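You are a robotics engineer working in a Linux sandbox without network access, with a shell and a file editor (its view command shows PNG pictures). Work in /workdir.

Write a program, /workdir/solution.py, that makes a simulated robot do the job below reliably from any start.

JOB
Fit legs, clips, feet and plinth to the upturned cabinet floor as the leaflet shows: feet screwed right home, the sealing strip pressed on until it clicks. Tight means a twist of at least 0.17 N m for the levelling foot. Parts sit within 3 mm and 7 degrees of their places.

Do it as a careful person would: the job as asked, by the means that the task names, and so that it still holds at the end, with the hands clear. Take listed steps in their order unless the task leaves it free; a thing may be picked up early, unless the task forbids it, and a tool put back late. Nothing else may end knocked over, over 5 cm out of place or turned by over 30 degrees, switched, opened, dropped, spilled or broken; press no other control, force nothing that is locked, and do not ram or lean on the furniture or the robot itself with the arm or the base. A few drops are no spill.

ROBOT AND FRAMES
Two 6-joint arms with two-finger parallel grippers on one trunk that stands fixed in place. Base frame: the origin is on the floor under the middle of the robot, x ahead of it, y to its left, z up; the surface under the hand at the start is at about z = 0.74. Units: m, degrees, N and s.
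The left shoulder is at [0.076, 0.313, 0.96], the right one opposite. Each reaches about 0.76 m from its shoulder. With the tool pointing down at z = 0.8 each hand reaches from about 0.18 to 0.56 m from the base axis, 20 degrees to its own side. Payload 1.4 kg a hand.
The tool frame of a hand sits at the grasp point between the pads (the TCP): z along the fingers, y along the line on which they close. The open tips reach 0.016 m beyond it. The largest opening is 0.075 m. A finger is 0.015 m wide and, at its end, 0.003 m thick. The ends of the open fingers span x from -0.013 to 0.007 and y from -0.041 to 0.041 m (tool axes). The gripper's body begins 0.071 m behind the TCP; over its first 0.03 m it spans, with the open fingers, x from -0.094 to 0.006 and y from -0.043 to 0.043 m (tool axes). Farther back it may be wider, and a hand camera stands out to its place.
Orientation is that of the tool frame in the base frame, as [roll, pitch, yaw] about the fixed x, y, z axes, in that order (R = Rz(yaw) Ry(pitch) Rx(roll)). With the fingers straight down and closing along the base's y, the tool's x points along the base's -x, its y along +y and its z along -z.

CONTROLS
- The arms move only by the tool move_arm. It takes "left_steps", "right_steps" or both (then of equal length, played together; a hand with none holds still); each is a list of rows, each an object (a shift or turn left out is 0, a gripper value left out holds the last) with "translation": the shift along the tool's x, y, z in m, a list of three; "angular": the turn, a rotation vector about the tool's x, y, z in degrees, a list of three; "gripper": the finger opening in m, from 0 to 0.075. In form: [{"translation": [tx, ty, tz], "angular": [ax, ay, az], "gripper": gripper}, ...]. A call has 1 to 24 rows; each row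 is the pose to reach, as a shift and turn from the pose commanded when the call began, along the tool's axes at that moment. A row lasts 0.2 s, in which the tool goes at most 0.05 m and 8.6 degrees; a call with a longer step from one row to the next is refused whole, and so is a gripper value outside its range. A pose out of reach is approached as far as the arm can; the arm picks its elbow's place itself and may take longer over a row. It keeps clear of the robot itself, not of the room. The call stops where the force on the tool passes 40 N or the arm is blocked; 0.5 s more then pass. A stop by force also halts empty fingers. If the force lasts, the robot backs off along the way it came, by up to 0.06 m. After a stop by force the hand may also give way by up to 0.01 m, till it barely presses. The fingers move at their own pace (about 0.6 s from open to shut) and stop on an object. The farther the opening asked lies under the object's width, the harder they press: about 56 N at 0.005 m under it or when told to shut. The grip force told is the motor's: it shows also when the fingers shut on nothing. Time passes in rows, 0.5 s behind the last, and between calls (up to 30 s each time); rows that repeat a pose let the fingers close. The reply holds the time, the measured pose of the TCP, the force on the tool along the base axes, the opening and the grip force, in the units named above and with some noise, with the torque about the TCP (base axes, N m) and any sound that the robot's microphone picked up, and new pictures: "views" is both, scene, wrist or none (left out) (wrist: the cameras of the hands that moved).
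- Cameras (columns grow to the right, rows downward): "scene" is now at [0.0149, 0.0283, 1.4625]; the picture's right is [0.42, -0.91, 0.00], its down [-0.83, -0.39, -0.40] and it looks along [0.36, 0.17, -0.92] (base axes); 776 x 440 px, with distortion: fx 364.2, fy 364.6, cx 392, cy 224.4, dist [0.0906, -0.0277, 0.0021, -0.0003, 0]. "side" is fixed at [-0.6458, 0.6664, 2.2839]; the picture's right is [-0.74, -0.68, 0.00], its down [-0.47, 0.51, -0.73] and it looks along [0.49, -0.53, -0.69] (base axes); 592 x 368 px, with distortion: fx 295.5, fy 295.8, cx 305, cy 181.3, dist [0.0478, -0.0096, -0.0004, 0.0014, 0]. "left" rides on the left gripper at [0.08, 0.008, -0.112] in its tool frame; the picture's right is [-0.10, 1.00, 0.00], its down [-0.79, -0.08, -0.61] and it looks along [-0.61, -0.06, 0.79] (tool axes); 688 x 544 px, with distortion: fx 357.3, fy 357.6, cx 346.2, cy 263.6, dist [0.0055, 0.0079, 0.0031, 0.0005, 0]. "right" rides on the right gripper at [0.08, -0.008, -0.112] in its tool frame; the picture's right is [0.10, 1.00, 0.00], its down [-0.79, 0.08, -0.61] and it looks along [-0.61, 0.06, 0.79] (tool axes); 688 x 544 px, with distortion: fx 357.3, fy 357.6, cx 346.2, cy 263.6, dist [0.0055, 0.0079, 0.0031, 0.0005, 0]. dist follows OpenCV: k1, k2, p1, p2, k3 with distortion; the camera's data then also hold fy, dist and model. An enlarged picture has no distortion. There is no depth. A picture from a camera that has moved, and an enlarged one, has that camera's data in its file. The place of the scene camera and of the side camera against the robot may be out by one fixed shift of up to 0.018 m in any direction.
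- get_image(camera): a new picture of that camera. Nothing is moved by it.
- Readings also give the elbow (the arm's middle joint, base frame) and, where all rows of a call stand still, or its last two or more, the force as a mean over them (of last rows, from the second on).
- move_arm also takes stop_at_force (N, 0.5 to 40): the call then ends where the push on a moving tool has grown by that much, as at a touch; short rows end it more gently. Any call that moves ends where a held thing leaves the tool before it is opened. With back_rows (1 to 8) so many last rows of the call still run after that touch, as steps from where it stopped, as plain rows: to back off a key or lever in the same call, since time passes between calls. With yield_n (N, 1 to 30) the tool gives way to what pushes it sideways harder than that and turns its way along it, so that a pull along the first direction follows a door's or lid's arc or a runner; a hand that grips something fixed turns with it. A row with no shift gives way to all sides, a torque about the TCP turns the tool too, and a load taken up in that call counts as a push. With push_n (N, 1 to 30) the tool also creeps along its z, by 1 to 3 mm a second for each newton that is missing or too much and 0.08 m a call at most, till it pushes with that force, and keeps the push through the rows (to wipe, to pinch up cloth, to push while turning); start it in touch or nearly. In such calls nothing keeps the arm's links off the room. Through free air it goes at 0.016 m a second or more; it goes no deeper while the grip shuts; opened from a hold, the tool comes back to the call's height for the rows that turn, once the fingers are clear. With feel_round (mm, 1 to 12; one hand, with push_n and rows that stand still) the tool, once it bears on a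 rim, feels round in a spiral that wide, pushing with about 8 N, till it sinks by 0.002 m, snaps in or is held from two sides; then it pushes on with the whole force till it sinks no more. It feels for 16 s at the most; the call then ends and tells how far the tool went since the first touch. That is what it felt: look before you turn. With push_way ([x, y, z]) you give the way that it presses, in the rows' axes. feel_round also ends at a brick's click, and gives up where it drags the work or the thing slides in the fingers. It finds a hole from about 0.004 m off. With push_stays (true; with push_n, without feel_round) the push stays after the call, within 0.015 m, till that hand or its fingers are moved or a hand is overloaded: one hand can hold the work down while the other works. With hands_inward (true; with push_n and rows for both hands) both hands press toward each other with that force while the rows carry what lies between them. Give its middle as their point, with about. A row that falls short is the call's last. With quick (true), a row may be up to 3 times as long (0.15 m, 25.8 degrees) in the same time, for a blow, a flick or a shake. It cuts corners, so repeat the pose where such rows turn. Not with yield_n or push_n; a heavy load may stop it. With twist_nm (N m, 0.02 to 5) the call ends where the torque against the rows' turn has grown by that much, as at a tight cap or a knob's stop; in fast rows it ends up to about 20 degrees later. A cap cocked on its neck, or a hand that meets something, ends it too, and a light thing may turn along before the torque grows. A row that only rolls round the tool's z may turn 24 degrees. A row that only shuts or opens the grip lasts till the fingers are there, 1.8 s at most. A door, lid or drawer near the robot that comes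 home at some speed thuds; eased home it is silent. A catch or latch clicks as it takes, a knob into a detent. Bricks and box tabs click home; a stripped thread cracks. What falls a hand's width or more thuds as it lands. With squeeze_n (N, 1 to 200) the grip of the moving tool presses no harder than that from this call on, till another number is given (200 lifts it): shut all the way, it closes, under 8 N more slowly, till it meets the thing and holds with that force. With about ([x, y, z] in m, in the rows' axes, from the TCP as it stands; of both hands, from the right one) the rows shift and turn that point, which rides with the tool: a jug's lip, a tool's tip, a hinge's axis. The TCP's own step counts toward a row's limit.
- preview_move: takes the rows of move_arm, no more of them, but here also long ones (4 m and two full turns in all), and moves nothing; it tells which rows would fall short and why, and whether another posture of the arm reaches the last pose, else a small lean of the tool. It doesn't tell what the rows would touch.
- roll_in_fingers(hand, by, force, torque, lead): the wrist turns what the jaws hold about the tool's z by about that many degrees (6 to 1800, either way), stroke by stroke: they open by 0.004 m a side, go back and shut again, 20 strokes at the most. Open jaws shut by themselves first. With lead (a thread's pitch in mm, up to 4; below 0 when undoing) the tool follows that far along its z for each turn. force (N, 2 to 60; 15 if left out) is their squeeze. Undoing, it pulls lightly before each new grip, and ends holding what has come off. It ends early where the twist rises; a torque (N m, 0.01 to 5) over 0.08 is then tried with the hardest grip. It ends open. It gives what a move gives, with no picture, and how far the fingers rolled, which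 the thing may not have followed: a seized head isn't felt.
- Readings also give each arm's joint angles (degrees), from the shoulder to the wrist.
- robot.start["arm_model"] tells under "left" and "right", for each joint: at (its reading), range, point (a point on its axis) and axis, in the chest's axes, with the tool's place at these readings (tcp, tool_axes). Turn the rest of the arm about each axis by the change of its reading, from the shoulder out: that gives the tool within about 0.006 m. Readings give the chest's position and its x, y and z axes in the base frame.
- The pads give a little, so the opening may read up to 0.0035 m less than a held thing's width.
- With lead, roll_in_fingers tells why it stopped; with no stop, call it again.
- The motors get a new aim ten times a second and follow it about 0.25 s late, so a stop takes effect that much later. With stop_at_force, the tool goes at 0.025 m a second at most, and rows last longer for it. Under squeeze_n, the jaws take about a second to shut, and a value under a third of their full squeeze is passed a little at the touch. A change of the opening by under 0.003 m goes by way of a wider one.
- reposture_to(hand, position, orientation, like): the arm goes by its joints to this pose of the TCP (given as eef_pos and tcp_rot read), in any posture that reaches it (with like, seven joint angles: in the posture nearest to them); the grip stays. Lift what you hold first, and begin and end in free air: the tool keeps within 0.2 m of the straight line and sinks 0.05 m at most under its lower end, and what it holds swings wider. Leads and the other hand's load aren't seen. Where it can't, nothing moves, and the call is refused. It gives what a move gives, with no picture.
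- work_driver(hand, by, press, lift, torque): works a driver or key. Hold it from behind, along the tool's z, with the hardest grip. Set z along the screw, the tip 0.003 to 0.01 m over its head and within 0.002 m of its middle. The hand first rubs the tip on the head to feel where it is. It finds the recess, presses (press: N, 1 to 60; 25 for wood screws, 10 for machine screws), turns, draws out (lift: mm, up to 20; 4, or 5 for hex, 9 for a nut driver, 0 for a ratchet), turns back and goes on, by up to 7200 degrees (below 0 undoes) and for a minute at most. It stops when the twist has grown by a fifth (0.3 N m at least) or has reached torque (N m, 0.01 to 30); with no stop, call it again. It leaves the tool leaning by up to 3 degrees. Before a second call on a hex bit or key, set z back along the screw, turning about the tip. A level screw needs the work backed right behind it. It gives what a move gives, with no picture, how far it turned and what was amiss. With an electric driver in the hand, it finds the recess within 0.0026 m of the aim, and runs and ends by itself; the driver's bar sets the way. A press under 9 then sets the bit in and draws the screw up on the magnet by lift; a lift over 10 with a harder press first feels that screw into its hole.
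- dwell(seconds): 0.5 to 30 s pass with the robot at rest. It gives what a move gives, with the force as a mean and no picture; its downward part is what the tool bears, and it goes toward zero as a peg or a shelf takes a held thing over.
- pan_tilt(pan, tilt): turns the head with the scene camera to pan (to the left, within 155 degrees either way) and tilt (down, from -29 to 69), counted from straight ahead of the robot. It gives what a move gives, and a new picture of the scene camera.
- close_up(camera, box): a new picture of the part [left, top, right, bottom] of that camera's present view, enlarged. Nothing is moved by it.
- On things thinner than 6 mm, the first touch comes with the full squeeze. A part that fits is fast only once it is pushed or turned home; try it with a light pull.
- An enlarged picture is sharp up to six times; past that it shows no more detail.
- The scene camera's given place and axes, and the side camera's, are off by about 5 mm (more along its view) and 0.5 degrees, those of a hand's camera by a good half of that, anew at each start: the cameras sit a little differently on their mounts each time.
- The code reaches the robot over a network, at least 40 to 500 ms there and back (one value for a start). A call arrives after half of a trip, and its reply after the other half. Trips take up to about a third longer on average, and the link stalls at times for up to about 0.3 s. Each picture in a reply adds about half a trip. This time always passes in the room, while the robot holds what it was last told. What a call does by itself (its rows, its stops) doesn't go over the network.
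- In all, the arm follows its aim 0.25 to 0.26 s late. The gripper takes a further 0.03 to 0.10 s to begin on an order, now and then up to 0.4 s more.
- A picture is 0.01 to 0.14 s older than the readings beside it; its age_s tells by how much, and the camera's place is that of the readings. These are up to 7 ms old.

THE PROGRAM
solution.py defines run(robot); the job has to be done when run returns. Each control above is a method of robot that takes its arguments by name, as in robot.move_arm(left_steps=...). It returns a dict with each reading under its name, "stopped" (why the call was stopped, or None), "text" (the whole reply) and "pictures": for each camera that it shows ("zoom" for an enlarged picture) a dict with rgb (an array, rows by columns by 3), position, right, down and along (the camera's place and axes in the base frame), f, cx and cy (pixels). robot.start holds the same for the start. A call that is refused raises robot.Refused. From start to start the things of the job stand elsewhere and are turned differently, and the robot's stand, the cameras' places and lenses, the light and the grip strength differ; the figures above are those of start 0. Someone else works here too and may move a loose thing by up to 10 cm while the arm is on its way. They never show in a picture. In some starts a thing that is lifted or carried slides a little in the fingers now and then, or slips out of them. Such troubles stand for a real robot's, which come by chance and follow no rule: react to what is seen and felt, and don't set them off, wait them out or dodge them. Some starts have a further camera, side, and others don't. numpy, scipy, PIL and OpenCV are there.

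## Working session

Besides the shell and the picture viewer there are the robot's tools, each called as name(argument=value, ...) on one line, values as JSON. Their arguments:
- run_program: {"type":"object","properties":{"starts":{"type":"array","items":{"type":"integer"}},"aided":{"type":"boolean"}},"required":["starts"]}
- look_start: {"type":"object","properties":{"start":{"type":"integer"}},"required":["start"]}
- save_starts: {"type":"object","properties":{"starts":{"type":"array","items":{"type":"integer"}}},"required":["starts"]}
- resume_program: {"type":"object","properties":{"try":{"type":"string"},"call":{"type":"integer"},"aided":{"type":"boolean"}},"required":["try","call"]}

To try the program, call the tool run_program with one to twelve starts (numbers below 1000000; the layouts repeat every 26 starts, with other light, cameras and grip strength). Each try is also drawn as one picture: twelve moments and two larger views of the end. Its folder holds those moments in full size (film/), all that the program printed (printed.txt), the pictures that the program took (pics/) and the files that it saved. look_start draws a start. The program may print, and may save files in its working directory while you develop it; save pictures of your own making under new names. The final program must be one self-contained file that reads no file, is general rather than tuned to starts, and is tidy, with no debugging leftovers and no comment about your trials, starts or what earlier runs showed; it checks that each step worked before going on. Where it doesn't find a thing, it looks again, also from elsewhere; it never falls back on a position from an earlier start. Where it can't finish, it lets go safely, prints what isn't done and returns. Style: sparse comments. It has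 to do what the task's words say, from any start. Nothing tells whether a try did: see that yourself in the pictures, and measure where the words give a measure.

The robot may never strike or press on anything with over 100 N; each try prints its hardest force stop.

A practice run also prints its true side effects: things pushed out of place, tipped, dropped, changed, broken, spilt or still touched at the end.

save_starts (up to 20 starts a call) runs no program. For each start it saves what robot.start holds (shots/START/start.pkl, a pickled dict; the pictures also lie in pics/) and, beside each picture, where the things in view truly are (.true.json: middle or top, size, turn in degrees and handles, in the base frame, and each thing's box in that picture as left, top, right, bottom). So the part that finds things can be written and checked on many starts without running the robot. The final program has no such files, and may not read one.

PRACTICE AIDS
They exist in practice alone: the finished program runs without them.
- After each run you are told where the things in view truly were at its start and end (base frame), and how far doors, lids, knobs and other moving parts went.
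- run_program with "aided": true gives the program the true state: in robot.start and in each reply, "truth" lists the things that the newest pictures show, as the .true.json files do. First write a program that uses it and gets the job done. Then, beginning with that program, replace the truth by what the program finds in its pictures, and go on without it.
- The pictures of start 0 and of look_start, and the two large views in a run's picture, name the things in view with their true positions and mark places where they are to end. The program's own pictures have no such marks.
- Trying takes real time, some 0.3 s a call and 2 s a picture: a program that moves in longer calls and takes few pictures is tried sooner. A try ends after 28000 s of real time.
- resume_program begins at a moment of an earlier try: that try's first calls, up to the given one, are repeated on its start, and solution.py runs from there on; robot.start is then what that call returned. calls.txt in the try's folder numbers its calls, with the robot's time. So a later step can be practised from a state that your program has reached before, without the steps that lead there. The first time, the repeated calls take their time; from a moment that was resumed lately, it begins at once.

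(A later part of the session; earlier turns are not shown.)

```bash
cd /workdir && cat src/arm.py src/parts.py
```

```text
# ---------------------------------------------------------------- the arms

SIDE = {'left': -1.0, 'right': 1.0}
LOW = np.radians([-140, -88, 14, -88, -88, -118])
HIGH = np.radians([140, 118, 175, 88, 88, 118])
UPPER, FORE, BEND, WRIST = 0.264, 0.25224, math.radians(13.76), 0.074
TOOL = np.array([0.0439, 0.0, 0.166])
OPEN = 0.075
SLACK = np.radians([0.04, 0.15, 0.12, 0.45, 0.35, 0.55])
STIFFNESS = np.array([350, 350, 450, 33, 33, 33])

# What an arm's readings may be out by: the lean and place of its base, each joint's zero, its give
# under weight and its play, the camera's seat, and a remainder that changes as the arm moves.
LEAN, PLACE, ZERO, GIVE, PLAY, SEAT, REST = (slice(*s) for s in (
    (0, 2), (2, 5), (5, 11), (11, 17), (17, 23), (23, 29), (29, 35)))
ERRORS, DOUBT = np.zeros(35), np.zeros(35)
ERRORS[GIVE], ERRORS[PLAY] = np.radians([0, 0.03, 0.05, 0.5, 0.4, 0.1]), math.radians(-0.06)
DOUBT[LEAN], DOUBT[PLACE], DOUBT[ZERO] = math.radians(0.8), 0.012, np.radians([1.2, 1, 1, 2.2, 2, 2])
DOUBT[GIVE], DOUBT[PLAY] = np.radians([0.01, 0.04, 0.08, 0.35, 0.3, 0.2]), math.radians(0.05)
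DOUBT[SEAT], DOUBT[REST] = np.diag(spreads(0.3, (1.6, 1.6, 3.2))) ** 0.5, np.diag(spreads(0.12, 0.5)) ** 0.5


def root(hand):
    return np.array([0.06, -0.3 * SIDE[hand], 0.96])


def chain(hand, g):
    """The tool's pose, and the axis and a point of each joint, for one or many sets of joint angles."""
    turn, lift, elbow, wrist, yaw, roll = np.moveaxis(np.asarray(g)[..., None], -2, 0)
    out = np.concatenate([np.cos(turn), np.sin(turn), 0 * turn], -1)
    across = np.concatenate([-np.sin(turn), np.cos(turn), 0 * turn], -1)
    links = [np.sin(t) * out + np.cos(t) * UP for t in (lift, lift + elbow - BEND, lift + elbow + wrist)]
    points = [root(hand) + 0 * out]
    for link in (0.02 * out, UPPER * links[0], FORE * links[1], WRIST * links[2], 0 * out):
        points.append(points[-1] + link)
    x = np.cross(across, links[2])
    y, z = np.cos(yaw) * across + np.sin(yaw) * links[2], np.cos(yaw) * links[2] - np.sin(yaw) * across
    T = np.zeros(out.shape[:-1] + (4, 4))
    T[..., :3, :3] = np.stack([np.cos(roll) * x + np.sin(roll) * y, np.cos(roll) * y - np.sin(roll) * x, z], -1)
    T[..., :3, 3], T[..., 3, 3] = points[5] + T[..., :3, :3] @ TOOL, 1
    return T, np.stack([UP + 0 * out, across, across, across, x, z], -2), np.stack(points, -2)


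def inverse(hand, T):
    """Joint angles for one or many tool poses, and how many degrees they keep from their limits."""
    R = T[..., :3, :3]
    w = T[..., :3, 3] - R @ TOOL - root(hand)
    turn = np.arctan2(w[..., 1], w[..., 0])
    c, s = np.cos(turn)[..., None], np.sin(turn)[..., None]
    out, across = R[..., 0, :] * c + R[..., 1, :] * s, R[..., 1, :] * c - R[..., 0, :] * s
    pitch = np.arctan2(out[..., 2], R[..., 2, 2]) % (2 * math.pi)
    pitch = np.where(pitch > 5.3, pitch - 2 * math.pi, pitch)
    r, h = np.hypot(w[..., 0], w[..., 1]) - 0.02 - WRIST * np.sin(pitch), w[..., 2] - WRIST * np.cos(pitch)
    cosine = (r * r + h * h - UPPER ** 2 - FORE ** 2) / (2 * UPPER * FORE)
    bend = np.arccos(np.clip(cosine, -1, 1))
    lift = np.arctan2(r, h) - np.arctan2(FORE * np.sin(bend), UPPER + FORE * np.cos(bend))
    g = np.stack([turn, lift, bend + BEND, pitch - lift - bend - BEND,
                  -np.arcsin(np.clip(across[..., 2], -1, 1)), np.arctan2(across[..., 0], across[..., 1])], -1)
    room = np.degrees(np.minimum(g - LOW, HIGH - g))
    room[..., 2] = np.minimum(room[..., 2], 200 * (1 - cosine) - 4)
    room[..., 0] = np.minimum(room[..., 0], 500 * (np.hypot(w[..., 0], w[..., 1]) - 0.09))
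    return g, room.min(-1)


def jacobian(axes, points, p):
    """Turn and shift at point p for each joint, in the base's axes."""
    return np.concatenate([axes, np.cross(axes, p - points)], 1).T


def weight_torques(hand, g):
    T, axes, points = chain(hand, g)
    masses = [(1.3, points[1:3].mean(0)), (1.0, points[2:4].mean(0)), (0.5, points[3:5].mean(0)),
              (0.9, points[5] + T[:3, :3] @ [0.005, 0, 0.05])]
    return sum(-9.8 * mass * jacobian(axes, points, p)[5] * (np.arange(6) <= i + 1 + (i == 3))
               for i, (mass, p) in enumerate(masses))


def read_pose(reply, hand):
    turn = Rotation.from_euler('xyz', reply[hand + '_tcp_rot'], degrees=True)
    return pose(turn.as_matrix(), reply[hand + '_eef_pos'])


class Trouble(Exception):
    """A step did not go as it should."""


class Stopped(Trouble):
    """The robot ended a move early."""


class Arm:
    """One arm. Poses are true ones: its pictures teach it what its readings are out by."""

    def __init__(self, robot, hand):
        self.robot, self.hand = robot, hand
        self.errors, self.spread = ERRORS.copy(), np.diag(DOUBT ** 2)
        self.mount = inv(read_pose(robot.start, hand)) @ camera_pose(robot.start['pictures'][hand])
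        self.camera = Frame(np.eye(4))
        self.tool = Frame(inv(self.mount), self.camera, HAND)
        self.lens = View(robot.start['pictures'][hand], self.camera)
        self.fingers = [Frame(np.eye(4), self.tool, finger_shape(side)) for side in (-1, 1)]
        self.links = [Frame(np.eye(4), None, block_shape(ROBOT, ((-half, half), (-half, half), (-back, length))))
                      for half, back, length in ((55, 70, 310), (48, 45, 285), (45, 35, 110))]
        self.bodies = [self.tool] + self.fingers + self.links
        self.load, self.grasp, self.exit, self.heard = None, None, [], ''
        self.way, self.lead, self.trim, self.adrift = np.zeros(6), np.zeros(6), np.zeros(6), True
        self.g = self.goal = self.sent = self.seen_at = inverse(hand, read_pose(robot.start, hand))[0]
        self.read(robot.start)

    def read(self, reply):
        g = inverse(self.hand, read_pose(reply, self.hand))[0]
        lag, moved = self.sent - g, g - self.g
        self.way = np.where(abs(moved) > 0.003, np.sign(np.where(abs(lag) > 0.002, lag, moved)), self.way)
        self.g, self.reply, self.picture = g, reply, reply.get('pictures', {}).get(self.hand)
        self.width, self.grip_force = reply[self.hand + '_width'], reply[self.hand + '_grasp_force']
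        self.force, self.moment = (np.array(reply[self.hand + key]) for key in ('_ft_force', '_moment'))
        self.place_hand()

    def place_hand(self):
        mount = twisted(self.mount, self.errors[SEAT])
        self.camera.local, self.tool.local = self.truly(self.g, self.way) @ mount, inv(mount)
        for side, finger in zip((-1, 1), self.fingers):
            finger.local = at(0, side * self.width / 2 / MM)
        _, axes, points = chain(self.hand, self.g + self.errors[ZERO])
        for link, a, b in zip(self.links, points[1:], points[2:]):
            link.local = self.base @ pose(np.stack([np.cross(axes[1], unit(b - a)), axes[1], unit(b - a)], 1), a)

    @property
    def pose(self):
        return self.tool.pose

    @property
    def base(self):
        return pose(rot([*self.errors[LEAN], 0]), root(self.hand) + self.errors[PLACE]) @ pose(None, -root(self.hand))

    def excess(self, g, way):
        return self.errors[ZERO] + self.errors[GIVE] * weight_torques(self.hand, g) + self.errors[PLAY] * way

    def truly(self, g, way=0):
        return twisted(self.base @ chain(self.hand, g + self.excess(g, way))[0], self.errors[REST])

    def roughly(self, T):
        """Joint readings for many true poses, and their room, leaving out the small errors."""
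        g, room = inverse(self.hand, inv(self.base) @ T)
        g = g - self.errors[ZERO]
        return g, np.minimum(room, np.degrees(np.minimum(g - LOW, HIGH - g).min(-1)))

    def solve(self, T, way=0):
        true = inverse(self.hand, inv(self.base) @ T @ inv(twisted(np.eye(4), self.errors[REST])))[0]
        return true - self.excess(true - self.errors[ZERO], way)

    def sensitivity(self):
        """How the camera's pose, in its own axes, goes with the errors."""
        C = inv(self.base) @ self.camera.pose
        _, axes, points = chain(self.hand, self.g + self.excess(self.g, self.way))
        own = np.kron(np.eye(2), C[:3, :3].T)
        joints = own @ jacobian(axes, points, C[:3, 3])
        T = inv(self.base) @ self.pose
        return np.hstack([own @ jacobian(np.eye(3)[:2], root(self.hand), C[:3, 3]), own[:, 3:], joints,
                          joints * weight_torques(self.hand, self.g), joints * self.way, np.eye(6),
                          own @ jacobian(T[:3, :3].T, T[:3, 3], C[:3, 3]), own[:, 3:] @ T[:3, :3]])

    def expect_camera(self):
        kept = math.exp(-0.03 - np.linalg.norm(self.g - self.seen_at) / 0.5)
        self.errors[REST] *= kept
        self.spread[REST] *= kept
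        self.spread[:, REST] *= kept
        self.spread[REST, REST] += np.diag((1 - kept ** 2) * DOUBT[REST] ** 2)
        self.seen_at = self.g
        self.place_hand()
        J = self.sensitivity()
        self.camera.expect(J @ self.spread @ J.T)
        self.gain = self.spread @ J.T @ self.camera.weight

    def learn(self):
        """Takes the camera's fitted pose into the errors."""
        fitted, gain, before = self.camera.local, self.gain, self.camera.weight
        news = np.linalg.inv(self.camera.spread) - before
        news = news @ np.linalg.inv(np.eye(6) + spreads(0.06, 0.2) @ news)
        self.spread = self.spread - gain @ (np.linalg.inv(before) - np.linalg.inv(before + news)) @ gain.T
        self.spread = (self.spread + self.spread.T) / 2
        for _ in range(3):
            self.place_hand()
            self.errors = self.errors + gain @ twist(self.camera.local, fitted)
        self.place_hand()

    def send(self, aims, grip=None, pace=1.0, **options):
        """Moves through the joint aims, at a share of the full pace."""
        rows, last = [], self.sent
        for aim in np.clip(aims, LOW - 0.015, HIGH + 0.015):
            count = 1
            while True:
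                steps = last + np.arange(count + 1)[:, None] / count * (aim - last)
                poses = chain(self.hand, steps)[0]
                load = max(max(d / 0.047, a / 8.2) for d, a in map(gap, poses, poses[1:]))
                load = max(load, abs(steps[1] - last).max() / 0.19) / pace
                if load <= 1:
                    break
                count = max(count + 1, int(count * load))
            rows += zip(steps[1:], poses[1:])
            last = aim
        while rows:
            start = chain(self.hand, self.sent)[0]
            steps = []
            for g, T in rows[:24]:
                step = twist(start, T)
                if np.linalg.norm(step[:3]) > 2.6:
                    break
                steps.append({'translation': step[3:].tolist(), 'angular': np.degrees(step[:3]).tolist()})
                if grip is not None:
                    steps[-1]['gripper'] = float(np.clip(grip, 0, OPEN))
                self.sent = g
            rows = rows[len(steps):]
            asked = {key: value for key, value in options.items() if key != 'views' or not rows}
            self.read(self.robot.move_arm(**{self.hand + '_steps': steps}, **asked))
            self.heard += self.reply['text'].lower()
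            short = 'out of reach' in self.reply['text'] or gap(*chain(self.hand, [self.g, self.sent])[0])[0] > 0.035
            if self.reply['stopped'] or short:
                self.sent = self.goal = self.g
                self.trim, self.adrift = np.zeros(6), True
                raise Stopped(f"the {self.hand} arm stopped: {self.reply['stopped'] or 'out of reach'}")
            if self.load is not None and self.width < 0.006:
                raise Trouble(f'the {NAME[self.load.shape]} slipped out of the hand')

    def anchor(self):
        """Makes the robot's commanded pose a known one again. Needs free air."""
        T = chain(self.hand, self.g)[0]
        angles = Rotation.from_matrix(T[:3, :3]).as_euler('xyz', degrees=True)
        try:
            reply = self.robot.reposture_to(hand=self.hand, position=T[:3, 3].tolist(), orientation=angles.tolist(),
                                            like=self.reply[self.hand + '_joint angles'])
        except self.robot.Refused:
            return
        self.sent = self.goal = self.g
        self.trim, self.adrift = np.zeros(6), False
        self.read(reply)

    def aims(self, goals):
        """Joint aims for these joint goals, led by what the joints' friction holds back."""
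        aims, turned = [], self.goal
        for g in goals:
            moving = abs(g - turned) > 0.0026
            self.lead = np.where(moving, np.sign(g - turned), self.lead)
            turned = np.where(moving | (self.lead * (g - turned) > 0), g, turned)
            aims.append(g + self.lead * (SLACK - self.errors[PLAY]) + self.trim)
        self.goal = turned
        return aims

    def follow(self, poses, grip=None, rest=1, **options):
        aims = self.aims([self.solve(T) for T in poses])
        self.send(aims + aims[-1:] * rest, grip, **options)

    def line(self, T, step=0.012, **options):
        start = self.truly(self.goal)
        distance, turn = gap(start, T)
        count = int(max(distance / step, turn / (step * 250))) + 1
        self.follow([blend(start, T, (i + 1) / count) for i in range(count)], **options)

    def correct(self, T, point, share=0.75):
        """Trims the three big joints by the miss of a point of the tool. Returns the miss."""
        spot = apply(self.pose, point)
        miss = apply(T, point) - spot
        J = jacobian(*chain(self.hand, self.g)[1:], spot)[3:, :3]
        self.trim[:3] = np.clip(self.trim[:3] + share * np.linalg.solve(J.T @ J + 0.001 * np.eye(3), J.T @ miss),
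                                -0.02, 0.02)
        return miss

    def press(self, T, force, point=(0, 0, 0), **options):
        """Holds the pose while a point of the tool pushes with this force on what stops it."""
        aim = self.aims([self.solve(T)])[0]
        give = jacobian(*chain(self.hand, aim)[1:], apply(T, point))[3:].T @ force / STIFFNESS
        self.send([aim + give * share for share in (0.3, 0.6, 0.85, 1, 1)], **options)

    def grip(self, width, **options):
        self.send([self.sent] * 2, width, **options)

    def settle(self, T, point=(0, 0, 0), within=0.0006):
        """Works a point of the tool to its place in free air."""
        for _ in range(4):
            miss = apply(T, point) - apply(self.pose, point)
            if np.linalg.norm(miss * [1, 1, 0.5]) < within:
                break
            self.correct(T, point)
            self.follow([T])

    def hold(self, part, grasp):
        part.parent, part.local, self.load, self.grasp = self.tool, inv(grasp), part, grasp
        part.expect(spreads((1.5, 4, 1.5), (2.5, 1, 2.5), part.local) + spreads((0.01, 0.01, 10 * (part.shape is LEG) + 0.01), 0.01))

    def withdraw(self, **options):
        """Leaves the place where it worked by the way noted for that."""
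        while self.exit:
            self.line(self.exit.pop(), 0.008, **({} if self.exit else options))
        if self.adrift:
            self.anchor()


# ---------------------------------------------------------------- the things (sizes in mm)

TABLE_Z = 0.74
SOCKETS = [(x, y) for y in (-80, 80) for x in (-105, 105)]
LEG_SEAT, CLIP_SEAT, FOOT_SEAT, LEG_TOP = 21.0, 20.3, 79.3, 94.0
PLINTH_SEAT, STRIP_SEAT = at(0, -114.2, 18), at(0, -8, 89)


def floor_shape():
    s = Shape(6)
    s.box(WHITE, (-150, 150), (-134.7, 135), (0, 18))
    s.block(BLUE, (-150, 150), (-135, -134.7), (0, 17.95))
    arrow = [(-22, -55), (22, -55), (0, -95)]
    s.solid(BLUE, [(x, y, z) for x, y in arrow for z in (17, 18.2)])
    for i in range(3):
        s.line((*arrow[i - 1], 18.2), (*arrow[i], 18.2))
    for x, y in SOCKETS:
        s.square(BLACK, 62, (18, 21), x, y)
        s.collar(BLACK, 35.5, 23, (21, 38), x, y)
    return s.done()


def board_shape(side):
    s = Shape(6)
    s.box(WOOD, (-125, 125), (-165, 165), (0, 12))
    for y in (20, 115):
        s.collar(WOOD, 44, 24, (12, 31), 85 * side, y)
    if side > 0:
        for x, y in itertools.product((-105.5, -78.5), (-67, 53)):
            s.box(WOOD, (x, x + 8), (y, y + 14), (12, 32))
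    return s.done()


def leg_shape():
    s = Shape(3)
    s.chamfer(BLACK, (22.1, 18), (3, 0))
    s.square(BLACK, 22.1, (3, 17))
    s.square(BLACK, 36, (17, CLIP_SEAT))
    s.square(BLACK, 30, (CLIP_SEAT, 43.5))
    s.chamfer(BLACK, (30, 26), (43.5, 46.6))
    s.cylinder(BLACK, 27.8, (46.6, 81.5))
    s.cylinder(BLACK, 21.7, (81.5, LEG_TOP))
    return s.done()


def clip_shape():
    s = Shape(2.5)
    s.collar(ORANGE, 40, 31.7, (0, 20))
    s.box(ORANGE, (-3, 3), (-27.2, -20), (1.8, 18.4))
    s.box(ORANGE, (-9.1, 9.1), (-31.3, -27.2), (1.8, 18.4))
    return s.done()


def foot_shape():
    s = Shape(3)
    s.cylinder(GREY, 36.1, (0, 18.7))
    s.cylinder(BLACK, 22, (-0.1, 1))
    s.cylinder(GREY, 49, (18.7, 29))
    s.cylinder(GREY, 41.7, (29, 31))
    return s.done()


def plinth_shape():
    s = Shape(5)
    s.box(BROWN, (-150, 150), (-16, 0), (0, 100))
    for x in (-105, 105):
        s.box(STEEL, (x - 24, x + 24), (0, 2), (13.5, 60.3))
        for k in (-1, 1):
            s.box(STEEL, (x + k * 10.5, x + k * 14.6), (2, 7.8), (13.5, 60.3))
            s.box(STEEL, (x + k * 4.45, x + k * 14.6), (7.8, 11.7), (13.5, 60.3))
    return s.done()


def strip_shape():
    s = Shape(6)
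    s.block(PALE, (-150, 150), (-11.3, 11.3), (11, 14))
    for k in (-1, 1):
        s.block(PALE, (-150, 150), (k * 8.8, k * 11.3), (0, 11))
    s.outline((-150, 150), (-11.3, 11.3), (0, 14))
    s.outline((-150, 150), (-8.8, 8.8), (0, 11))
    return s.done()


def leaflet_shape(material):
    s = Shape(8)
    sheet = [(-210, 0, 0), (210, 0, 0), (210, 151, 262), (-210, 151, 262)]
    s.solid(material, sheet + [(x, y + 3, z) for x, y, z in sheet])
    s.solid(UNKNOWN, [(x, y, z) for x in (-190, 190) for y, z in ((6, 0), (140, 232), (193, 0))])
    for i in range(4):
        s.line(sheet[i - 1], sheet[i])
    return s.done()


FINGER = [(14.7, -5.9, 6.0, 2.9), (-15, -27.6, 8.0, 6.6), (-55, -52.5, 12, 18.7), (-69, -65, 6, 28)]


def finger_shape(side):
    s = Shape(4)
    cuts = [[(a, 0, z), (b, 0, z), (b, side * thick, z), (0.7 * a + 0.3 * b, side * thick, z)]
            for z, a, b, thick in FINGER]
    for near, far in zip(cuts, cuts[1:]):
        s.solid(ROBOT, near + far)
    for near, far in zip(cuts, cuts[1:3]):
        for i in range(3):
            s.line(near[i], far[i])
    s.line(cuts[0][0], cuts[0][1])
    return s.done()


def block_shape(material, *blocks):
    s = Shape()
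    for block in blocks:
        s.block(material, *block)
    return s.done()


FLOOR, LEG, CLIP, FOOT, PLINTH, STRIP = (floor_shape(), leg_shape(), clip_shape(), foot_shape(),
                                         plinth_shape(), strip_shape())
LEAFLET, LEAFLET_STAND = leaflet_shape(WHITE), leaflet_shape(UNKNOWN)
HAND = block_shape(ROBOT, ((-94, 8), (-62, 62), (-110, -67)), ((-76, -12), (-32, 32), (-200, -110)))
SLAB = block_shape(ROBOT, ((-150, 144), (-420, 420), (810, 842)))
SLAB_SHADE = block_shape(ROBOT, ((-150, 176), (-445, 445), (810, 860)))
NAME = {PLINTH: 'plinth', STRIP: 'sealing strip', LEG: 'leg', FOOT: 'foot', CLIP: 'clip'}
```

```bash
cd /workdir && cat src/plan.py
```

```text
# ---------------------------------------------------------------- grasps and paths

def hand_probe():
    """Points on the hand: place (mm), the finger they ride on, how far open, and the room they need (mm)."""
    rows = []
    heights, *outline = np.array(FINGER[::-1]).T
    for z in (14.7, 7, -3, -15, -28, -42, -55, -69):
        a, b, thick = (np.interp(z, heights, part) for part in outline)
        for x, side in itertools.product(np.linspace(a, b, int((b - a) / (7 - z / 8)) + 2), (-1, 1)):
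            need = max(0, -z / 10)
            rows += [(x, 0, z, side, 0, need), (x, side * min(thick, 3 + 3 * (x - a)), z, side, 1, need)]
    for x, y in itertools.product(np.linspace(-94, 8, 6), np.linspace(-1, 1, 5)):
        rows += [(x, 45 * y, -69, 0, 0, 8), (x, 62 * y, -102, 0, 0, 10)]
    for z, t in itertools.product((-125, -160, -195), np.arange(6) * math.pi / 3):
        rows.append((-44 + 36 * math.cos(t), 36 * math.sin(t), z, 0, 0, 12))
    rows += [(x, y, z, 0, 0, 8) for x, y, z in itertools.product((64, 98), (-22, 0, 22), (-96, -130))]
    rows += [(x, 0, -118, 0, 0, 10) for x in (20, 42)]
    return np.array(rows, float)


PROBE = hand_probe()
NEED = PROBE[:, 5] * MM
PLAY_ROOM = 0.012


def hand_points(width, opening):
    """The probe's points in the tool's frame, for fingers that sweep between two widths."""
    width, opening = np.asarray(width)[..., None], np.asarray(opening)[..., None]
    return PROBE[:, :3] * MM + (PROBE[:, 3] * np.where(PROBE[:, 4], opening, width) / 2)[..., None] * [0, 1, 0]


@functools.lru_cache(None)
def surface(shape, step=0.012):
    """Points along the edges of a shape, and across it."""
    points = np.concatenate([shape.lines[:, :3], shape.corners, shape.centres])
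    return points[np.unique((points / step).round(), axis=0, return_index=True)[1]]


class Grasps:
    """Ways to hold a part: the tool's pose in the part's frame, the width between the pads, and a cost."""

    def __init__(self, shape, rows):
        poses = np.array([pose(rz(turn) @ ry(180 - tilt), np.array(spot) * MM) @ at(z=-depth)
                          for spot, turn, tilt, depth, _, _ in rows])
        widths, costs = np.array([row[4:] for row in rows], float).T * [[MM], [1]]
        points = carried(poses, hand_points(widths + 0.002, widths + 0.002))
        room = Solids([Frame(np.eye(4), None, shape)]).distance(points.reshape(-1, 3), 0.01).reshape(len(rows), -1)
        good = (room > np.where(PROBE[:, 3], 0, 0.004)).all(1)
        self.poses, self.widths, self.costs = poses[good], widths[good], costs[good]
        tree = KDTree(self.poses.reshape(-1, 16))
        self.alike = np.array([tree.query((same @ self.poses).reshape(-1, 16))[1] for same in SAME[shape]])


def all_grasps():
    turns, tilts = range(0, 360, 15), range(-180, 180, 15)
    every = itertools.product
    leg = [((0, 0, 66), turn, tilt, depth, 27.8, depth / 12 + (tilt / 70) ** 2)
           for turn, tilt, depth in every(turns, tilts, (1, 8)) if abs(tilt) <= (135 if depth > 1 else 60)]
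    clip = [((0, -5.65 * (turn % 180 == 0), z), turn, tilt, 7, 40 + 11.3 * (turn % 180 == 0),
             (turn % 180 == 0) + abs(z - 10) / 5 + (math.sin(math.radians(tilt)) / 0.8) ** 2)
            for turn, tilt, z in every(range(0, 360, 90), range(-180, 180, 10), (6, 8, 10, 12, 14, 17))]
    foot = [((0, 0, z), turn, tilt, depth, 49, (min(abs(tilt), 90) / 70) ** 2 + (z - 24) / 2)
            for turn, tilt, (z, depth) in every(turns, tilts, ((24, 3), (26, 8))) if z == 24 or abs(tilt) < 90]
    foot += [((0, 0, 10), turn, tilt, 8, 36.1, 1) for turn, tilt in every(turns, tilts) if abs(tilt) >= 135]
    plinth = [((x, -8, z), turn, tilt, 0, 16, (x / 45) ** 2 + (math.sin(math.radians(tilt)) / 0.8) ** 2)
              for turn, tilt, x, z in every((0, 180), tilts, range(-135, 136, 15), (14, 86))
              if (abs(tilt) <= 90) == (z > 50)]
    plinth += [((x, 3.5, 37), turn, tilt, 14.7, 29.2, 6 + (math.cos(math.radians(tilt)) / 0.4) ** 2)
               for turn, tilt, x in every((90, 270), tilts, (-105, 105)) if 60 <= abs(tilt) <= 120]
    strip = [((x, 0, z), turn, tilt, 9, 22.6, (x / 70) ** 2 + abs(z - 7) / 4 + (math.sin(math.radians(tilt)) / 0.8) ** 2)
             for turn, tilt, x, z in every((0, 180), tilts, range(-100, 101, 25), (5, 7, 9))]
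    return {shape: Grasps(shape, rows)
            for shape, rows in ((LEG, leg), (CLIP, clip), (FOOT, foot), (PLINTH, plinth), (STRIP, strip))}


class Terrain:
    """The height of all that stands on the table, also widened by each of several margins."""

    CELL, CORNER, SIZE = 0.002, np.array([-0.2, -0.75]), np.array([560, 880])
    MARGINS = np.array([0, 1, 2, 3, 5, 7, 10, 14]) * CELL

    def __init__(self, bodies, overhead):
        self.overhead = Solids(overhead)
        height = np.full(self.SIZE, TABLE_Z, np.float32)
        for body in bodies:
            T = body.pose
            for planes, (_, corners) in zip(body.shape.planes @ inv(T), body.shape.solids):
                cells = self.cells(apply(T, corners))
                (x0, y0), (x1, y1) = cells.min(0), cells.max(0) + 1
                x, y = (self.CORNER[i] + self.CELL * np.arange(a, b) for i, (a, b) in enumerate(((x0, x1), (y0, y1))))
                top, bottom = 9.0, -9.0
                for a, b, c, d in planes[planes[:, :3].any(1)]:
                    level = (0.0004 - d - a * x[:, None] - b * y) / (c if abs(c) > 1e-6 else 1e-6)
                    top, bottom = (top, np.maximum(bottom, level)) if c < -1e-6 else (np.minimum(top, level), bottom)
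                np.maximum(height[x0:x1, y0:y1], np.where(top > bottom, top, 0), out=height[x0:x1, y0:y1])
        layers = [height]
        for step in range(1, 15):
            height = cv2.dilate(height, cv2.getStructuringElement(cv2.MORPH_RECT if step % 2 else cv2.MORPH_CROSS, (3, 3)))
            if np.isclose(self.MARGINS, step * self.CELL).any():
                layers.append(height)
        self.layers = np.stack(layers, -1)

    def cells(self, points):
        return np.clip(np.rint((points[..., :2] - self.CORNER) / self.CELL).astype(int), 0, self.SIZE - 1)

    def height(self, points, layer=0):
        cells = self.cells(points)
        return self.layers[cells[..., 0], cells[..., 1], layer]

    def room(self, points, need):
        """The least level room round each set of points beyond what they need; below 0 where they touch."""
        free = (self.height(points, slice(None)) < (points[..., 2] - need - 0.0015)[..., None]).sum(-1)
        return np.minimum((np.append(-0.004, self.MARGINS)[free] - need).min(-1), self.headroom(points))

    def headroom(self, points):
        """The least room that each set of points keeps from the robot itself."""
        return self.overhead.distance(points.reshape(-1, 3), 0.06).reshape(points.shape[:-1]).min(-1, initial=1) - 0.022


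def way_out(poses):
    """The direction in which the open hand leaves a grasp: upward between the pads' planes, or backward."""
    closing = poses[..., :3, 1]
    up = UP - closing * closing[..., 2:]
    return unit(np.where(abs(closing[..., 2:]) < 0.5, up, -poses[..., :3, 2]))


def pose_costs(arm, poses, widths, terrain, rise):
    """How awkward each tool pose is for the arm; infinite where it is out of reach or touches something."""
    out = way_out(poses)
    raised = poses.copy()
    raised[:, :3, 3] += rise * out
    g, room = arm.roughly(poses)
    room = np.minimum(room, arm.roughly(raised)[1] + 2)
    gazing_off = np.clip(poses[:, 2, :3] @ [-0.61, 0, 0.79] + 0.6, 0, 0.6)
    costs = np.where(room > 3, 12 / np.maximum(room, 3) + (g[:, 4] / 1.2) ** 2 + 6 * gazing_off, np.inf)
    some = np.flatnonzero(room > 3)
    for chunk in np.array_split(some, len(some) // 400 + 1):
        points = carried(poses[chunk], hand_points(widths[chunk], widths[chunk] + PLAY_ROOM))
        free = terrain.room(points, NEED)
        slanted = np.flatnonzero((out[chunk, 2] < 0.98) & (free > 0))
        for share in (0.4, 1.0):
            moved = points[slanted] + share * rise * out[chunk][slanted, None]
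            free[slanted] = np.minimum(free[slanted], terrain.room(moved, NEED))
        costs[chunk] += np.where(free > 0, 0.008 / np.maximum(free, 0.001), np.inf)
    return costs


def find_path(arm, goal, terrain, load=None, opening=OPEN):
    """Joint goals that lead to the goal clear of the terrain, and how deep the best way still cuts in."""
    points, start = hand_points(opening, opening)[::2], arm.goal
    if load is not None:
        points = np.concatenate([points, apply(load.local, surface(load.shape))])

    def cut(path):
        steps = np.concatenate([np.linspace(a, b, int(abs(b - a).max() / 0.05) + 2) for a, b in zip(path, path[1:])])
        poses, _, joints = chain(arm.hand, steps + arm.errors[ZERO])
        spots = carried(arm.base @ poses, points)
        links = np.concatenate([joints[:, 2:5], (joints[:, 2:3] + joints[:, 3:4]) / 2], 1) - 0.04 * UP
        depth = np.maximum((terrain.height(spots, 4) + 0.01 - spots[..., 2]).max(1),
                           (terrain.height(links, 7) - links[..., 2]).max(1))
        close = np.maximum((terrain.height(spots, 7) + 0.025 - spots[..., 2]).max(1), 0)
        headroom = np.minimum(terrain.headroom(spots), terrain.headroom(links[:, 1:3] + 0.04 * UP) - 0.03)
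        depth = np.maximum(depth, 0.01 - headroom)
        hard = np.maximum((terrain.height(spots, 1) - spots[..., 2]).max(1), -headroom - 0.01).clip(0)
        return (300 * np.clip(depth, 0, 0.03).sum() + 6 * np.minimum(close, 0.03).sum() + 20 * (hard > 0).sum()
                + np.maximum(spots[..., 2].min(1) - 0.92, 0).sum() * (load is not None)), hard.max()

    def raised(g, rise, back):
        T = chain(arm.hand, g)[0]
        higher, room = inverse(arm.hand, shifted(T, rise * UP - back * unit((T[:3, 3] - root(arm.hand)) * [1, 1, 0])))
        return higher if room > 1 else g - [0, 2.2 * rise, 0, 0, 0, 0]

    paths = [[start, goal]]
    for rise, back in ((0.04, 0), (0.08, 0), (0.08, 0.06), (0.14, 0.03), (0.2, 0.08)):
        first, last = raised(start, rise, back), raised(goal, rise, back)
        paths += [[start, first, goal], [start, last, goal], [start, first, last, goal],
                  [start, raised((start + goal) / 2, rise, back), goal],
                  [start, first, raised((start + goal) / 2, rise + 0.04, back + 0.03), last, goal]]
    lengths = [np.linalg.norm(np.diff(path, axis=0) * [1.5, 1.5, 1.5, 0.7, 0.7, 0.5], axis=1).sum() for path in paths]
    best = (np.inf, 0, None)
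    for i in np.argsort(lengths):
        if lengths[i] < best[0]:
            cost, depth = cut(paths[i])
            best = min(best, (lengths[i] + cost, depth, i))
    return paths[best[2]][1:], best[1]


def viewpoints(arm, points, worth, distance, terrain, solids, clear=0.03):
    """The tool poses from which the hand's camera sees the most worth of these points, each with its score."""
    count = 4000
    aims = points[DICE.choice(len(points), count, p=worth / worth.sum())]
    back = unit(UP + DICE.normal(size=(count, 3)) * [0.45, 0.45, 0])
    right = unit(np.cross(DICE.normal(size=(count, 3)), back))
    cameras = np.tile(np.eye(4), (count, 1, 1))
    cameras[:, :3, :3] = np.stack([right, np.cross(right, back), -back], -1) @ rx(-19)
    cameras[:, :3, 3] = aims + back * distance * DICE.uniform(0.85, 1.2, (count, 1))
    g, room = arm.roughly(cameras @ arm.tool.local)
    good = np.flatnonzero(room > 8)
    spots = carried(cameras[good] @ arm.tool.local, hand_points(OPEN, OPEN)[::2])
    good = good[(terrain.room(spots, clear) > -clear + 0.02) & (terrain.headroom(spots) > 0.02)]
    if not len(good):
        return []
    q = carried(np.linalg.inv(cameras[good]), points)
    u, v = q[..., 0] / np.maximum(q[..., 2], 0.01), q[..., 1] / np.maximum(q[..., 2], 0.01)
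    seen = (abs(u) < 0.85) & (abs(v) < 0.62) & (v < -0.2 + 2 * np.maximum(abs(u) - 0.3, 0))
    sharp = np.minimum(distance / np.linalg.norm(q, axis=-1), 1) ** 2
    fresh = np.minimum(np.linalg.norm(cameras[good, :3, 3] - arm.camera.pose[:3, 3], axis=1) / 0.12, 1)
    scores = (seen * sharp) @ worth * fresh / (1 + 0.1 * np.linalg.norm(g[good] - arm.goal, axis=1))
    options = []
    for i in np.argsort(-scores)[:60]:
        sight = points - cameras[good[i], :3, 3]
        open_view = seen[i] & (solids.cast(cameras[good[i], :3, 3], unit(sight))[0] > np.linalg.norm(sight, axis=1) - 0.01)
        options.append((scores[i] * (open_view @ worth) / (seen[i] @ worth + 1e-9), cameras[good[i]] @ arm.tool.local))
    return sorted(options, key=lambda option: -option[0])
```

```bash
cd /workdir && cat src/world.py
```

```text
# ---------------------------------------------------------------- the table and the things on it

PARK = {'left': pose(rz(75) @ ry(180), (0.12, 0.58, 1.0)), 'right': pose(rz(-10) @ ry(180), (0.27, -0.34, 1.0))}


class World:
    """What is known of the table and the things on it, and the looking that keeps it true."""

    def __init__(self, robot):
        self.robot = robot
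        self.arms = {hand: Arm(robot, hand) for hand in SIDE}
        self.slab, self.table, self.walls = (Frame(np.eye(4), None, SLAB) for _ in range(3))
        self.extent = np.zeros((0, 2))
        self.spread_table(np.array([[0.1, -0.6], [1.1, 0.95]]))
        self.floor = self.head = self.whole = None
        self.anchors, self.fixtures, self.parts, self.studies = [], [], [], []

    @property
    def bodies(self):
        return [self.table, self.slab] + self.anchors + self.fixtures + self.parts

    def without(self, *bodies):
        return [body for body in self.bodies if body not in bodies]

    def loose(self, shape=None):
        return [part for part in self.parts if part.parent is None and shape in (None, part.shape)]

    def missing(self, shape):
        return COUNT[shape] - sum(part.shape is shape for part in self.parts)

    def other(self, arm):
        return self.arms['left' if arm.hand == 'right' else 'right']

    def terrain(self, *without, mover=None, extra=()):
        """The obstacles; for an arm that is about to move, the other arm is one of them."""
        standing = self.without(self.table, self.slab, *without, *(arm.load for arm in self.arms.values()))
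        overhead = [self.slab]
        if mover is not None:
            other = self.other(mover)
            overhead += other.bodies + [other.load] * (other.load is not None)
        return Terrain(standing + [self.walls, *extra], overhead)

    def spread_table(self, corners):
        (x0, y0), (x1, y1) = corners / MM
        top = TABLE_Z / MM
        self.table.shape = block_shape(TABLE, ((x0 + 5, x1 - 5), (y0 + 5, y1 - 5), (top - 30, top)))
        self.walls.shape = block_shape(UNKNOWN, ((-200, 900), (y1, y1 + 200), (0, 1600)),
                                       ((-200, 900), (y0 - 300, y0 - 100), (0, 1600)))

    def measure_table(self, study):
        blue = (study.odds[TABLE] > study.odds[:ROBOT].max(0) + 2).astype(np.uint8)
        row, column = np.nonzero(cv2.morphologyEx(blue, cv2.MORPH_OPEN, np.ones((5, 5))))
        spots, eye = study.view.ground(2 * np.column_stack([column, row]), TABLE_Z)[:, :2], study.view.frame.pose[:3, 3]
        sharp = np.linalg.norm(spots - eye[:2], axis=1) < 1.6 * (eye[2] - TABLE_Z)
        if sharp.sum() > 500:
            spots = np.concatenate([self.extent, np.percentile(spots[sharp], (0.05, 99.95), 0)])
            self.extent = np.array([spots.min(0), spots.max(0)])
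            self.spread_table(self.extent)

    def travel(self, arm, T, grip=None, extra=(), **options):
        terrain = self.terrain(mover=arm, extra=extra)
        path, depth = find_path(arm, arm.solve(T), terrain, arm.load, max(arm.width, grip or 0))
        LOG('travel', arm.hand, T[:3, 3], len(path), 'cut %.1f' % (depth * 1e3))  #D
        if depth > 0.012:
            raise Trouble(f'no clear way for the {arm.hand} arm')
        arm.trim[:] = 0
        aims = arm.aims(path)
        arm.send(aims + aims[-1:] * 2, grip, **options)

    def park(self, arm):
        if arm.load is None and gap(arm.pose, PARK[arm.hand])[0] > 0.06:
            self.travel(arm, PARK[arm.hand], OPEN)

    def still(self, view):
        """The view, and the arms in it, fixed as they stand now."""
        view.frame = Frame(view.frame.pose)
        view.hiders = [Frame(body.pose, None, body.shape) for arm in self.arms.values() for body in arm.bodies]
        view.hiders.append(Frame(self.slab.pose, None, SLAB_SHADE))
        return view

    def look(self, arm):
        """Takes a picture with a hand's camera, and corrects the arm and the floor's place by it."""
        if arm.picture is None:
            arm.send([arm.sent], views='wrist')
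        arm.expect_camera()
        view, camera, arm.picture = View(arm.picture, arm.camera), arm.camera, None
        view.hiders = [body for each in self.arms.values() for body in each.bodies]
        free = [camera] + self.anchors
        for anchor in self.anchors:
            anchor.expect(anchor.spread + level(0.03, 0.1))
        expected = [(frame.local, frame.spread) for frame in free]
        for width in (1, 2.5, 4):
            spread = (3 * camera.spread + spreads(0.5, 2)) * width
            search(view, trace([view], self.anchors, self.bodies), camera, spread, int(400 * width))
            traced = fit([view], self.anchors, self.bodies, free, (5, 3, 2), 400)
            (share, count), (floor_share, floor_count) = support(traced), support(traced, self.floor)
            LOG('look', arm.hand, 'sup %.2f %d floor %.2f %d' % (share, count, floor_share, floor_count), 'cam', tw(camera.prior, camera.local), 'floor', tw(self.floor.prior, self.floor.local)[2:5])  #D
            astray = floor_count > 50 and floor_share < 0.55
            if count >= 40 and share > 0.55 and not astray:
                arm.learn()
                break
            for frame, (local, spread) in zip(free, expected):
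                frame.local, frame.spread = local, spread
        else:
            if astray:
                SHOT(view, traced, 'astray')  #D
                raise Trouble('the cabinet floor is not where it was')
        self.slab.local = blend(*(each.base for each in self.arms.values()), 0.5)
        view.traced = traced  #D
        return self.still(view)

    def find_floor(self, whole):
        turns = range(0, 360, 5) if self.floor is None else heading(self.floor.pose[:3, 0]) + np.arange(-45, 46, 3)
        return match_plan(plan_view(whole, TABLE_Z + 0.016), FLOOR, turns, TONES * EMPHASIS, cv2.TM_CCOEFF_NORMED)

    def find_boards(self, whole):
        tone = plan_view(whole, TABLE_Z + 0.012) / EMPHASIS
        x, y = ((self.floor.pose[:2, 3] - PLAN_CORNER) / PLAN_CELL).astype(int)
        around = tone[max(x - 40, 0):x + 60, max(y - 130, 0):y + 130].reshape(-1, 3)
        odds = likelihoods(tone - np.median(around[around[:, 1] < np.percentile(around[:, 1], 35)], 0) + TONES[TABLE])
        wood = np.subtract(*np.clip(odds[[WOOD, TABLE]] - odds.max(0) + 1.5, 0, 1)).astype(np.float32)
        paint = np.where(np.arange(len(TONES)) == WOOD, 1, -1)
        for side in (1, -1):
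            shape, half = board_shape(side), wood * ((np.arange(PLAN_SIZE[1]) - y) * side > 0)
            yield Frame(match_plan(half, shape, range(-130, -49, 3), paint, cv2.TM_CCORR), None, shape)

    def enlarged(self, whole):
        """A sharp view of the work area from the head."""
        corners = list(itertools.product((-0.25, 0.3), (-0.6, 0.62), (0, 0.06)))
        pixels = whole.project(self.floor.pose[:3, 3] + corners)[0]
        low, high = np.maximum(pixels.min(0), 0), np.minimum(pixels.max(0), whole.size - 1)
        size = whole.size * max((high - low) / 1.9 / whole.size)
        tiles = []
        for corner in itertools.product((0, 1), (0, 1)):
            first = np.clip(low + np.array(corner) * (high - low - size), 0, whole.size - size - 1)
            box = [int(edge) for edge in (*first, *(first + size))]
            tiles.append(self.robot.close_up(camera='scene', box=box)['pictures']['zoom'])
        return mosaic(whole, tiles, self.head)

    def overview(self):
        """Looks from the head, finds the floor and the boards, and returns the picture's study."""
        first = self.head is None
        if first:
            picture = self.robot.pan_tilt(pan=15, tilt=62)['pictures']['scene']
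            self.head = Frame(camera_pose(picture))
            self.head.expect(spreads(0.5, 12))
        else:
            picture = self.robot.get_image(camera='scene')['pictures']['scene']
            self.head.expect(self.head.spread + spreads(0.02, 0.2))
        whole = self.whole = View(picture, self.head)
        if first:
            self.floor = Frame(self.find_floor(whole), None, FLOOR)
            self.anchors = [self.floor, *self.find_boards(whole)]
        view = self.still(self.enlarged(whole))
        view.frame = self.head
        for attempt in range(3):
            for anchor in self.anchors:
                anchor.expect(level(3, 8))
                search(view, trace([view], [anchor], self.bodies), anchor, anchor.spread)
                anchor.expect()
            traced = fit([view], self.anchors, self.bodies, [self.head] + self.anchors, (12, 6, 3, 2), 400)
            LOG('overview', ['%.2f %d' % support(traced, a) for a in self.anchors], self.floor.pose[:3, 3], heading(self.floor.pose[:3, 0]))  #D
            if support(traced, self.floor)[0] > 0.65:
                return Study(self.still(view), self.bodies)
            self.floor.local = self.find_floor(whole)
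        if first:
            self.floor = self.head = None
        raise Trouble('the cabinet floor was not found')

    def search_parts(self, shapes):
        for shape in shapes:
            for study in self.studies:
                study.explain(self.bodies)
            if self.missing(shape):
                self.parts += detect(shape, self.missing(shape), self.studies, self.bodies, self.terrain())

    def scan(self, arm, points, worth):
        """Looks at the worthiest of these points with a hand's camera, from high enough for all that may stand there."""
        cover = [Frame(np.eye(4), None, block_shape(UNKNOWN, ((0, 1100), (-600, 1000), (740, 858))))]
        for _, T in viewpoints(arm, points, worth, 0.36, self.terrain(mover=arm, extra=cover), Solids(self.bodies))[:1]:
            self.travel(arm, T, OPEN, cover * (min(arm.pose[2, 3], 0.89) > 0.88), views='wrist')
            self.studies.append(Study(self.look(arm), self.bodies))
            self.measure_table(self.studies[-1])

    def survey(self):
        """Finds where everything is: from the head, and with the hands' cameras as long as parts are missing."""
        for arm in self.arms.values():
            self.park(arm)
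        first, self.studies = not self.parts, []
        self.studies = [study := self.overview()]
        if first:
            self.measure_table(study)
            self.fixtures = []
            study.explain(self.bodies)
            self.fixtures = [Frame(sheet.pose, None, LEAFLET_STAND)
                             for sheet in detect(LEAFLET, 1, [study], self.bodies, self.terrain())]
        self.parts = [part for part in self.parts if part.parent not in (None, self.floor) or self.is_there(part, study)]
        self.search_parts([PLINTH] if first else COUNT)
        x, y = np.meshgrid(np.arange(-0.24, 0.27, 0.03), np.arange(-0.54, 0.6, 0.03))
        offsets = np.column_stack([x.ravel(), y.ravel(), np.full(x.size, 0.03)])
        points = self.floor.pose[:3, 3] + offsets
        in_front = self.terrain().height(points) < TABLE_Z + 0.13
        for attempt in range(3):
            if not first and not any(map(self.missing, COUNT)):
                break
            for arm in (self.arms['right'], self.arms['left']):
                if arm.load is None:
                    if first:
                        self.scan(arm, points, (abs(offsets) < 0.15).all(1) * 1.0)
                    for _ in range(2):
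                        worth = 0.25 ** sum(study.shows(points) for study in self.studies)
                        self.scan(arm, points, worth * in_front * (offsets[:, 1] * SIDE[arm.hand] < 0.05))
                    self.park(arm)
            if first:
                self.parts, first = [], False
            self.search_parts(COUNT)
        self.studies = []
        REPORT(self)  #D

    def is_there(self, part, study):
        """False where a picture should show a part and does not."""
        study.explain(self.without(part))
        evidence, area = study.judge(part)
        LOG('there', NAME[part.shape], part.middle, '%.2f %.0f' % (evidence / (area + 1e-9), area * 1e6)) if evidence < 0.3 * area else 0  #D
        return area < 0.015 * part.shape.radius or evidence > 0

    def close_up(self, part):
        """A sharp view of a part and the floor from the head, set by the floor."""
        corners = [apply(body.pose, body.shape.corners) for body in (part, self.floor)]
        pixels, size = self.whole.project(np.concatenate(corners))[0], self.whole.size
        box = np.clip([pixels.min(0) - 6, pixels.max(0) + 6], 0, size - 1).astype(int).ravel().tolist()
        view = self.still(View(self.robot.close_up(camera='scene', box=box)['pictures']['zoom'], self.head))
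        view.frame.expect(spreads(0.15, 2))
        traced = fit([view], [self.floor], self.bodies, [view.frame], (8, 4, 2), 400)
        LOG('close up', '%.2f %d' % support(traced), tw(view.frame.prior, view.frame.local))  #D
        view.traced = traced  #D
        return [view] if support(traced)[0] > 0.6 else []

    def views_of(self, arm, part):
        return [self.look(arm)] + (self.close_up(part) if part.shape.radius > 0.1 else [])

    def refit(self, views, part, spread):
        """Fits a part to fresh views, starting within a spread of where it is. Returns how well that went."""
        search(views[0], trace(views[:1], [part], self.bodies), part, spread)
        traced = fit(views, [part], self.bodies, [part], (6, 4, 2.5, 2))
        share, count = support(traced, within=1.6)
        if count < 12:
            share = 0.45 + edge_score(traced) / (sum(len(edges.trust) for edges in traced) + 1)
        LOG('refit', NAME[part.shape], '%.2f %d score %.0f' % (share, count, edge_score(traced)), tw(part.prior, part.local), 'sd', np.sqrt(np.diag(part.spread)) * [57, 57, 57, 1e3, 1e3, 1e3])  #D
        for view in views: SHOT(view, traced, 'refit')  #D
        return share, edge_score(traced)

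    def clearness(self, arm, part, T):
        """How many clear edge points of a part the hand's camera would see with the tool at T."""
        arm.camera.local, arm.lens.hiders = T @ inv(arm.tool.local), [arm.tool, *arm.fingers, Frame(self.slab.pose, None, SLAB_SHADE)]
        count = support(trace([arm.lens], [part], self.bodies))[1]
        arm.place_hand()
        return count

    def check_load(self, arm, doubtful=False):
        """Measures how the part lies in the hand."""
        part = arm.load
        views, results = self.views_of(arm, part), []
        starts = [(arm.grasp, part.local, 2), (arm.grasp, part.local, 12)]
        starts += [(inv(local), local, 3) for local in (inv(arm.pose) @ other.pose for other in lookalikes(part))]
        for grasp, local, width in starts:
            arm.hold(part, grasp)
            part.local = local
            share, score = self.refit(views, part, part.spread * width)
            results.append((score - (4 + 0.1 * abs(score)) * bool(results), share, grasp, part.local))
            if results[0][1] > 0.75 and not doubtful:
                break
        _, share, grasp, local = max(results, key=lambda result: result[0])
        distance, turn = gap(grasp, inv(local))
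        arm.hold(part, grasp if distance < 0.006 and turn < 10 else inv(local))
        part.local = local
        if share < 0.45:
            raise Trouble(f'the {NAME[part.shape]} is not seen in the hand')

    def examine(self, arm, part, studies):
        """Finds a loose part again in a new close picture, together with the earlier ones if it has not moved."""
        shape, bodies, terrain = part.shape, self.without(part), self.terrain(part)
        study = Study(self.look(arm), bodies)
        if study.judge(part)[1] < 0.008 * shape.radius:
            LOG('examine: hidden')  #D
            return 0.0
        guesses = [Frame(part.pose, None, shape)]
        if shape.radius < 0.1 or not studies:
            guesses += study.guesses(shape, study.view.project(part.middle)[0], terrain)
        studies.append(study)
        found, quality = best_guess(guesses, study, studies, bodies, terrain)
        evidence, area = study.judge(found)
        LOG('examine', NAME[shape], 'q %.2f ev %.2f' % (quality, evidence / (area + 1e-9)), 'moved', (found.middle - part.middle) * 1e3, '%.0f deg' % turn_between(shape, found.pose, part.pose), TRUTH(found))  #D
        SHOT(study.view, (lambda t: [e.match(2) for e in t] and t)(trace([study.view], [found], bodies + [found])), 'examine')  #D
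        if quality < 0.9 or evidence < 0.1 * area:
            del studies[:-1]
            found = next(iter(detect(shape, 1, studies, bodies, terrain)), None)
            if found is None:
                self.parts.remove(part)
                raise Trouble(f'the {NAME[shape]} is not where it was')
        part.local = found.local
        return quality

    def visit(self, arm, part):
        """Looks at a loose part from one side or several, until its pose is sure. Returns the pictures' studies."""
        studies, solids = [], Solids(self.without(part, self.slab) + [Frame(self.slab.pose, None, SLAB_SHADE)])
        self.park(self.other(arm))
        for attempt in range(3):
            points = apply(part.pose, surface(part.shape))
            options = viewpoints(arm, points, np.ones(len(points)), 0.15 + part.shape.radius, self.terrain(mover=arm), solids)
            if options:
                _, T = max(options[:20], key=lambda option: option[0] * self.clearness(arm, part, option[1]))
                self.travel(arm, T, OPEN, views='wrist')
                quality = self.examine(arm, part, studies)
                if quality > 1.5 and (len(studies) > 1 or part.pose[2, 2] > 0.995):
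                    break
        return studies
```

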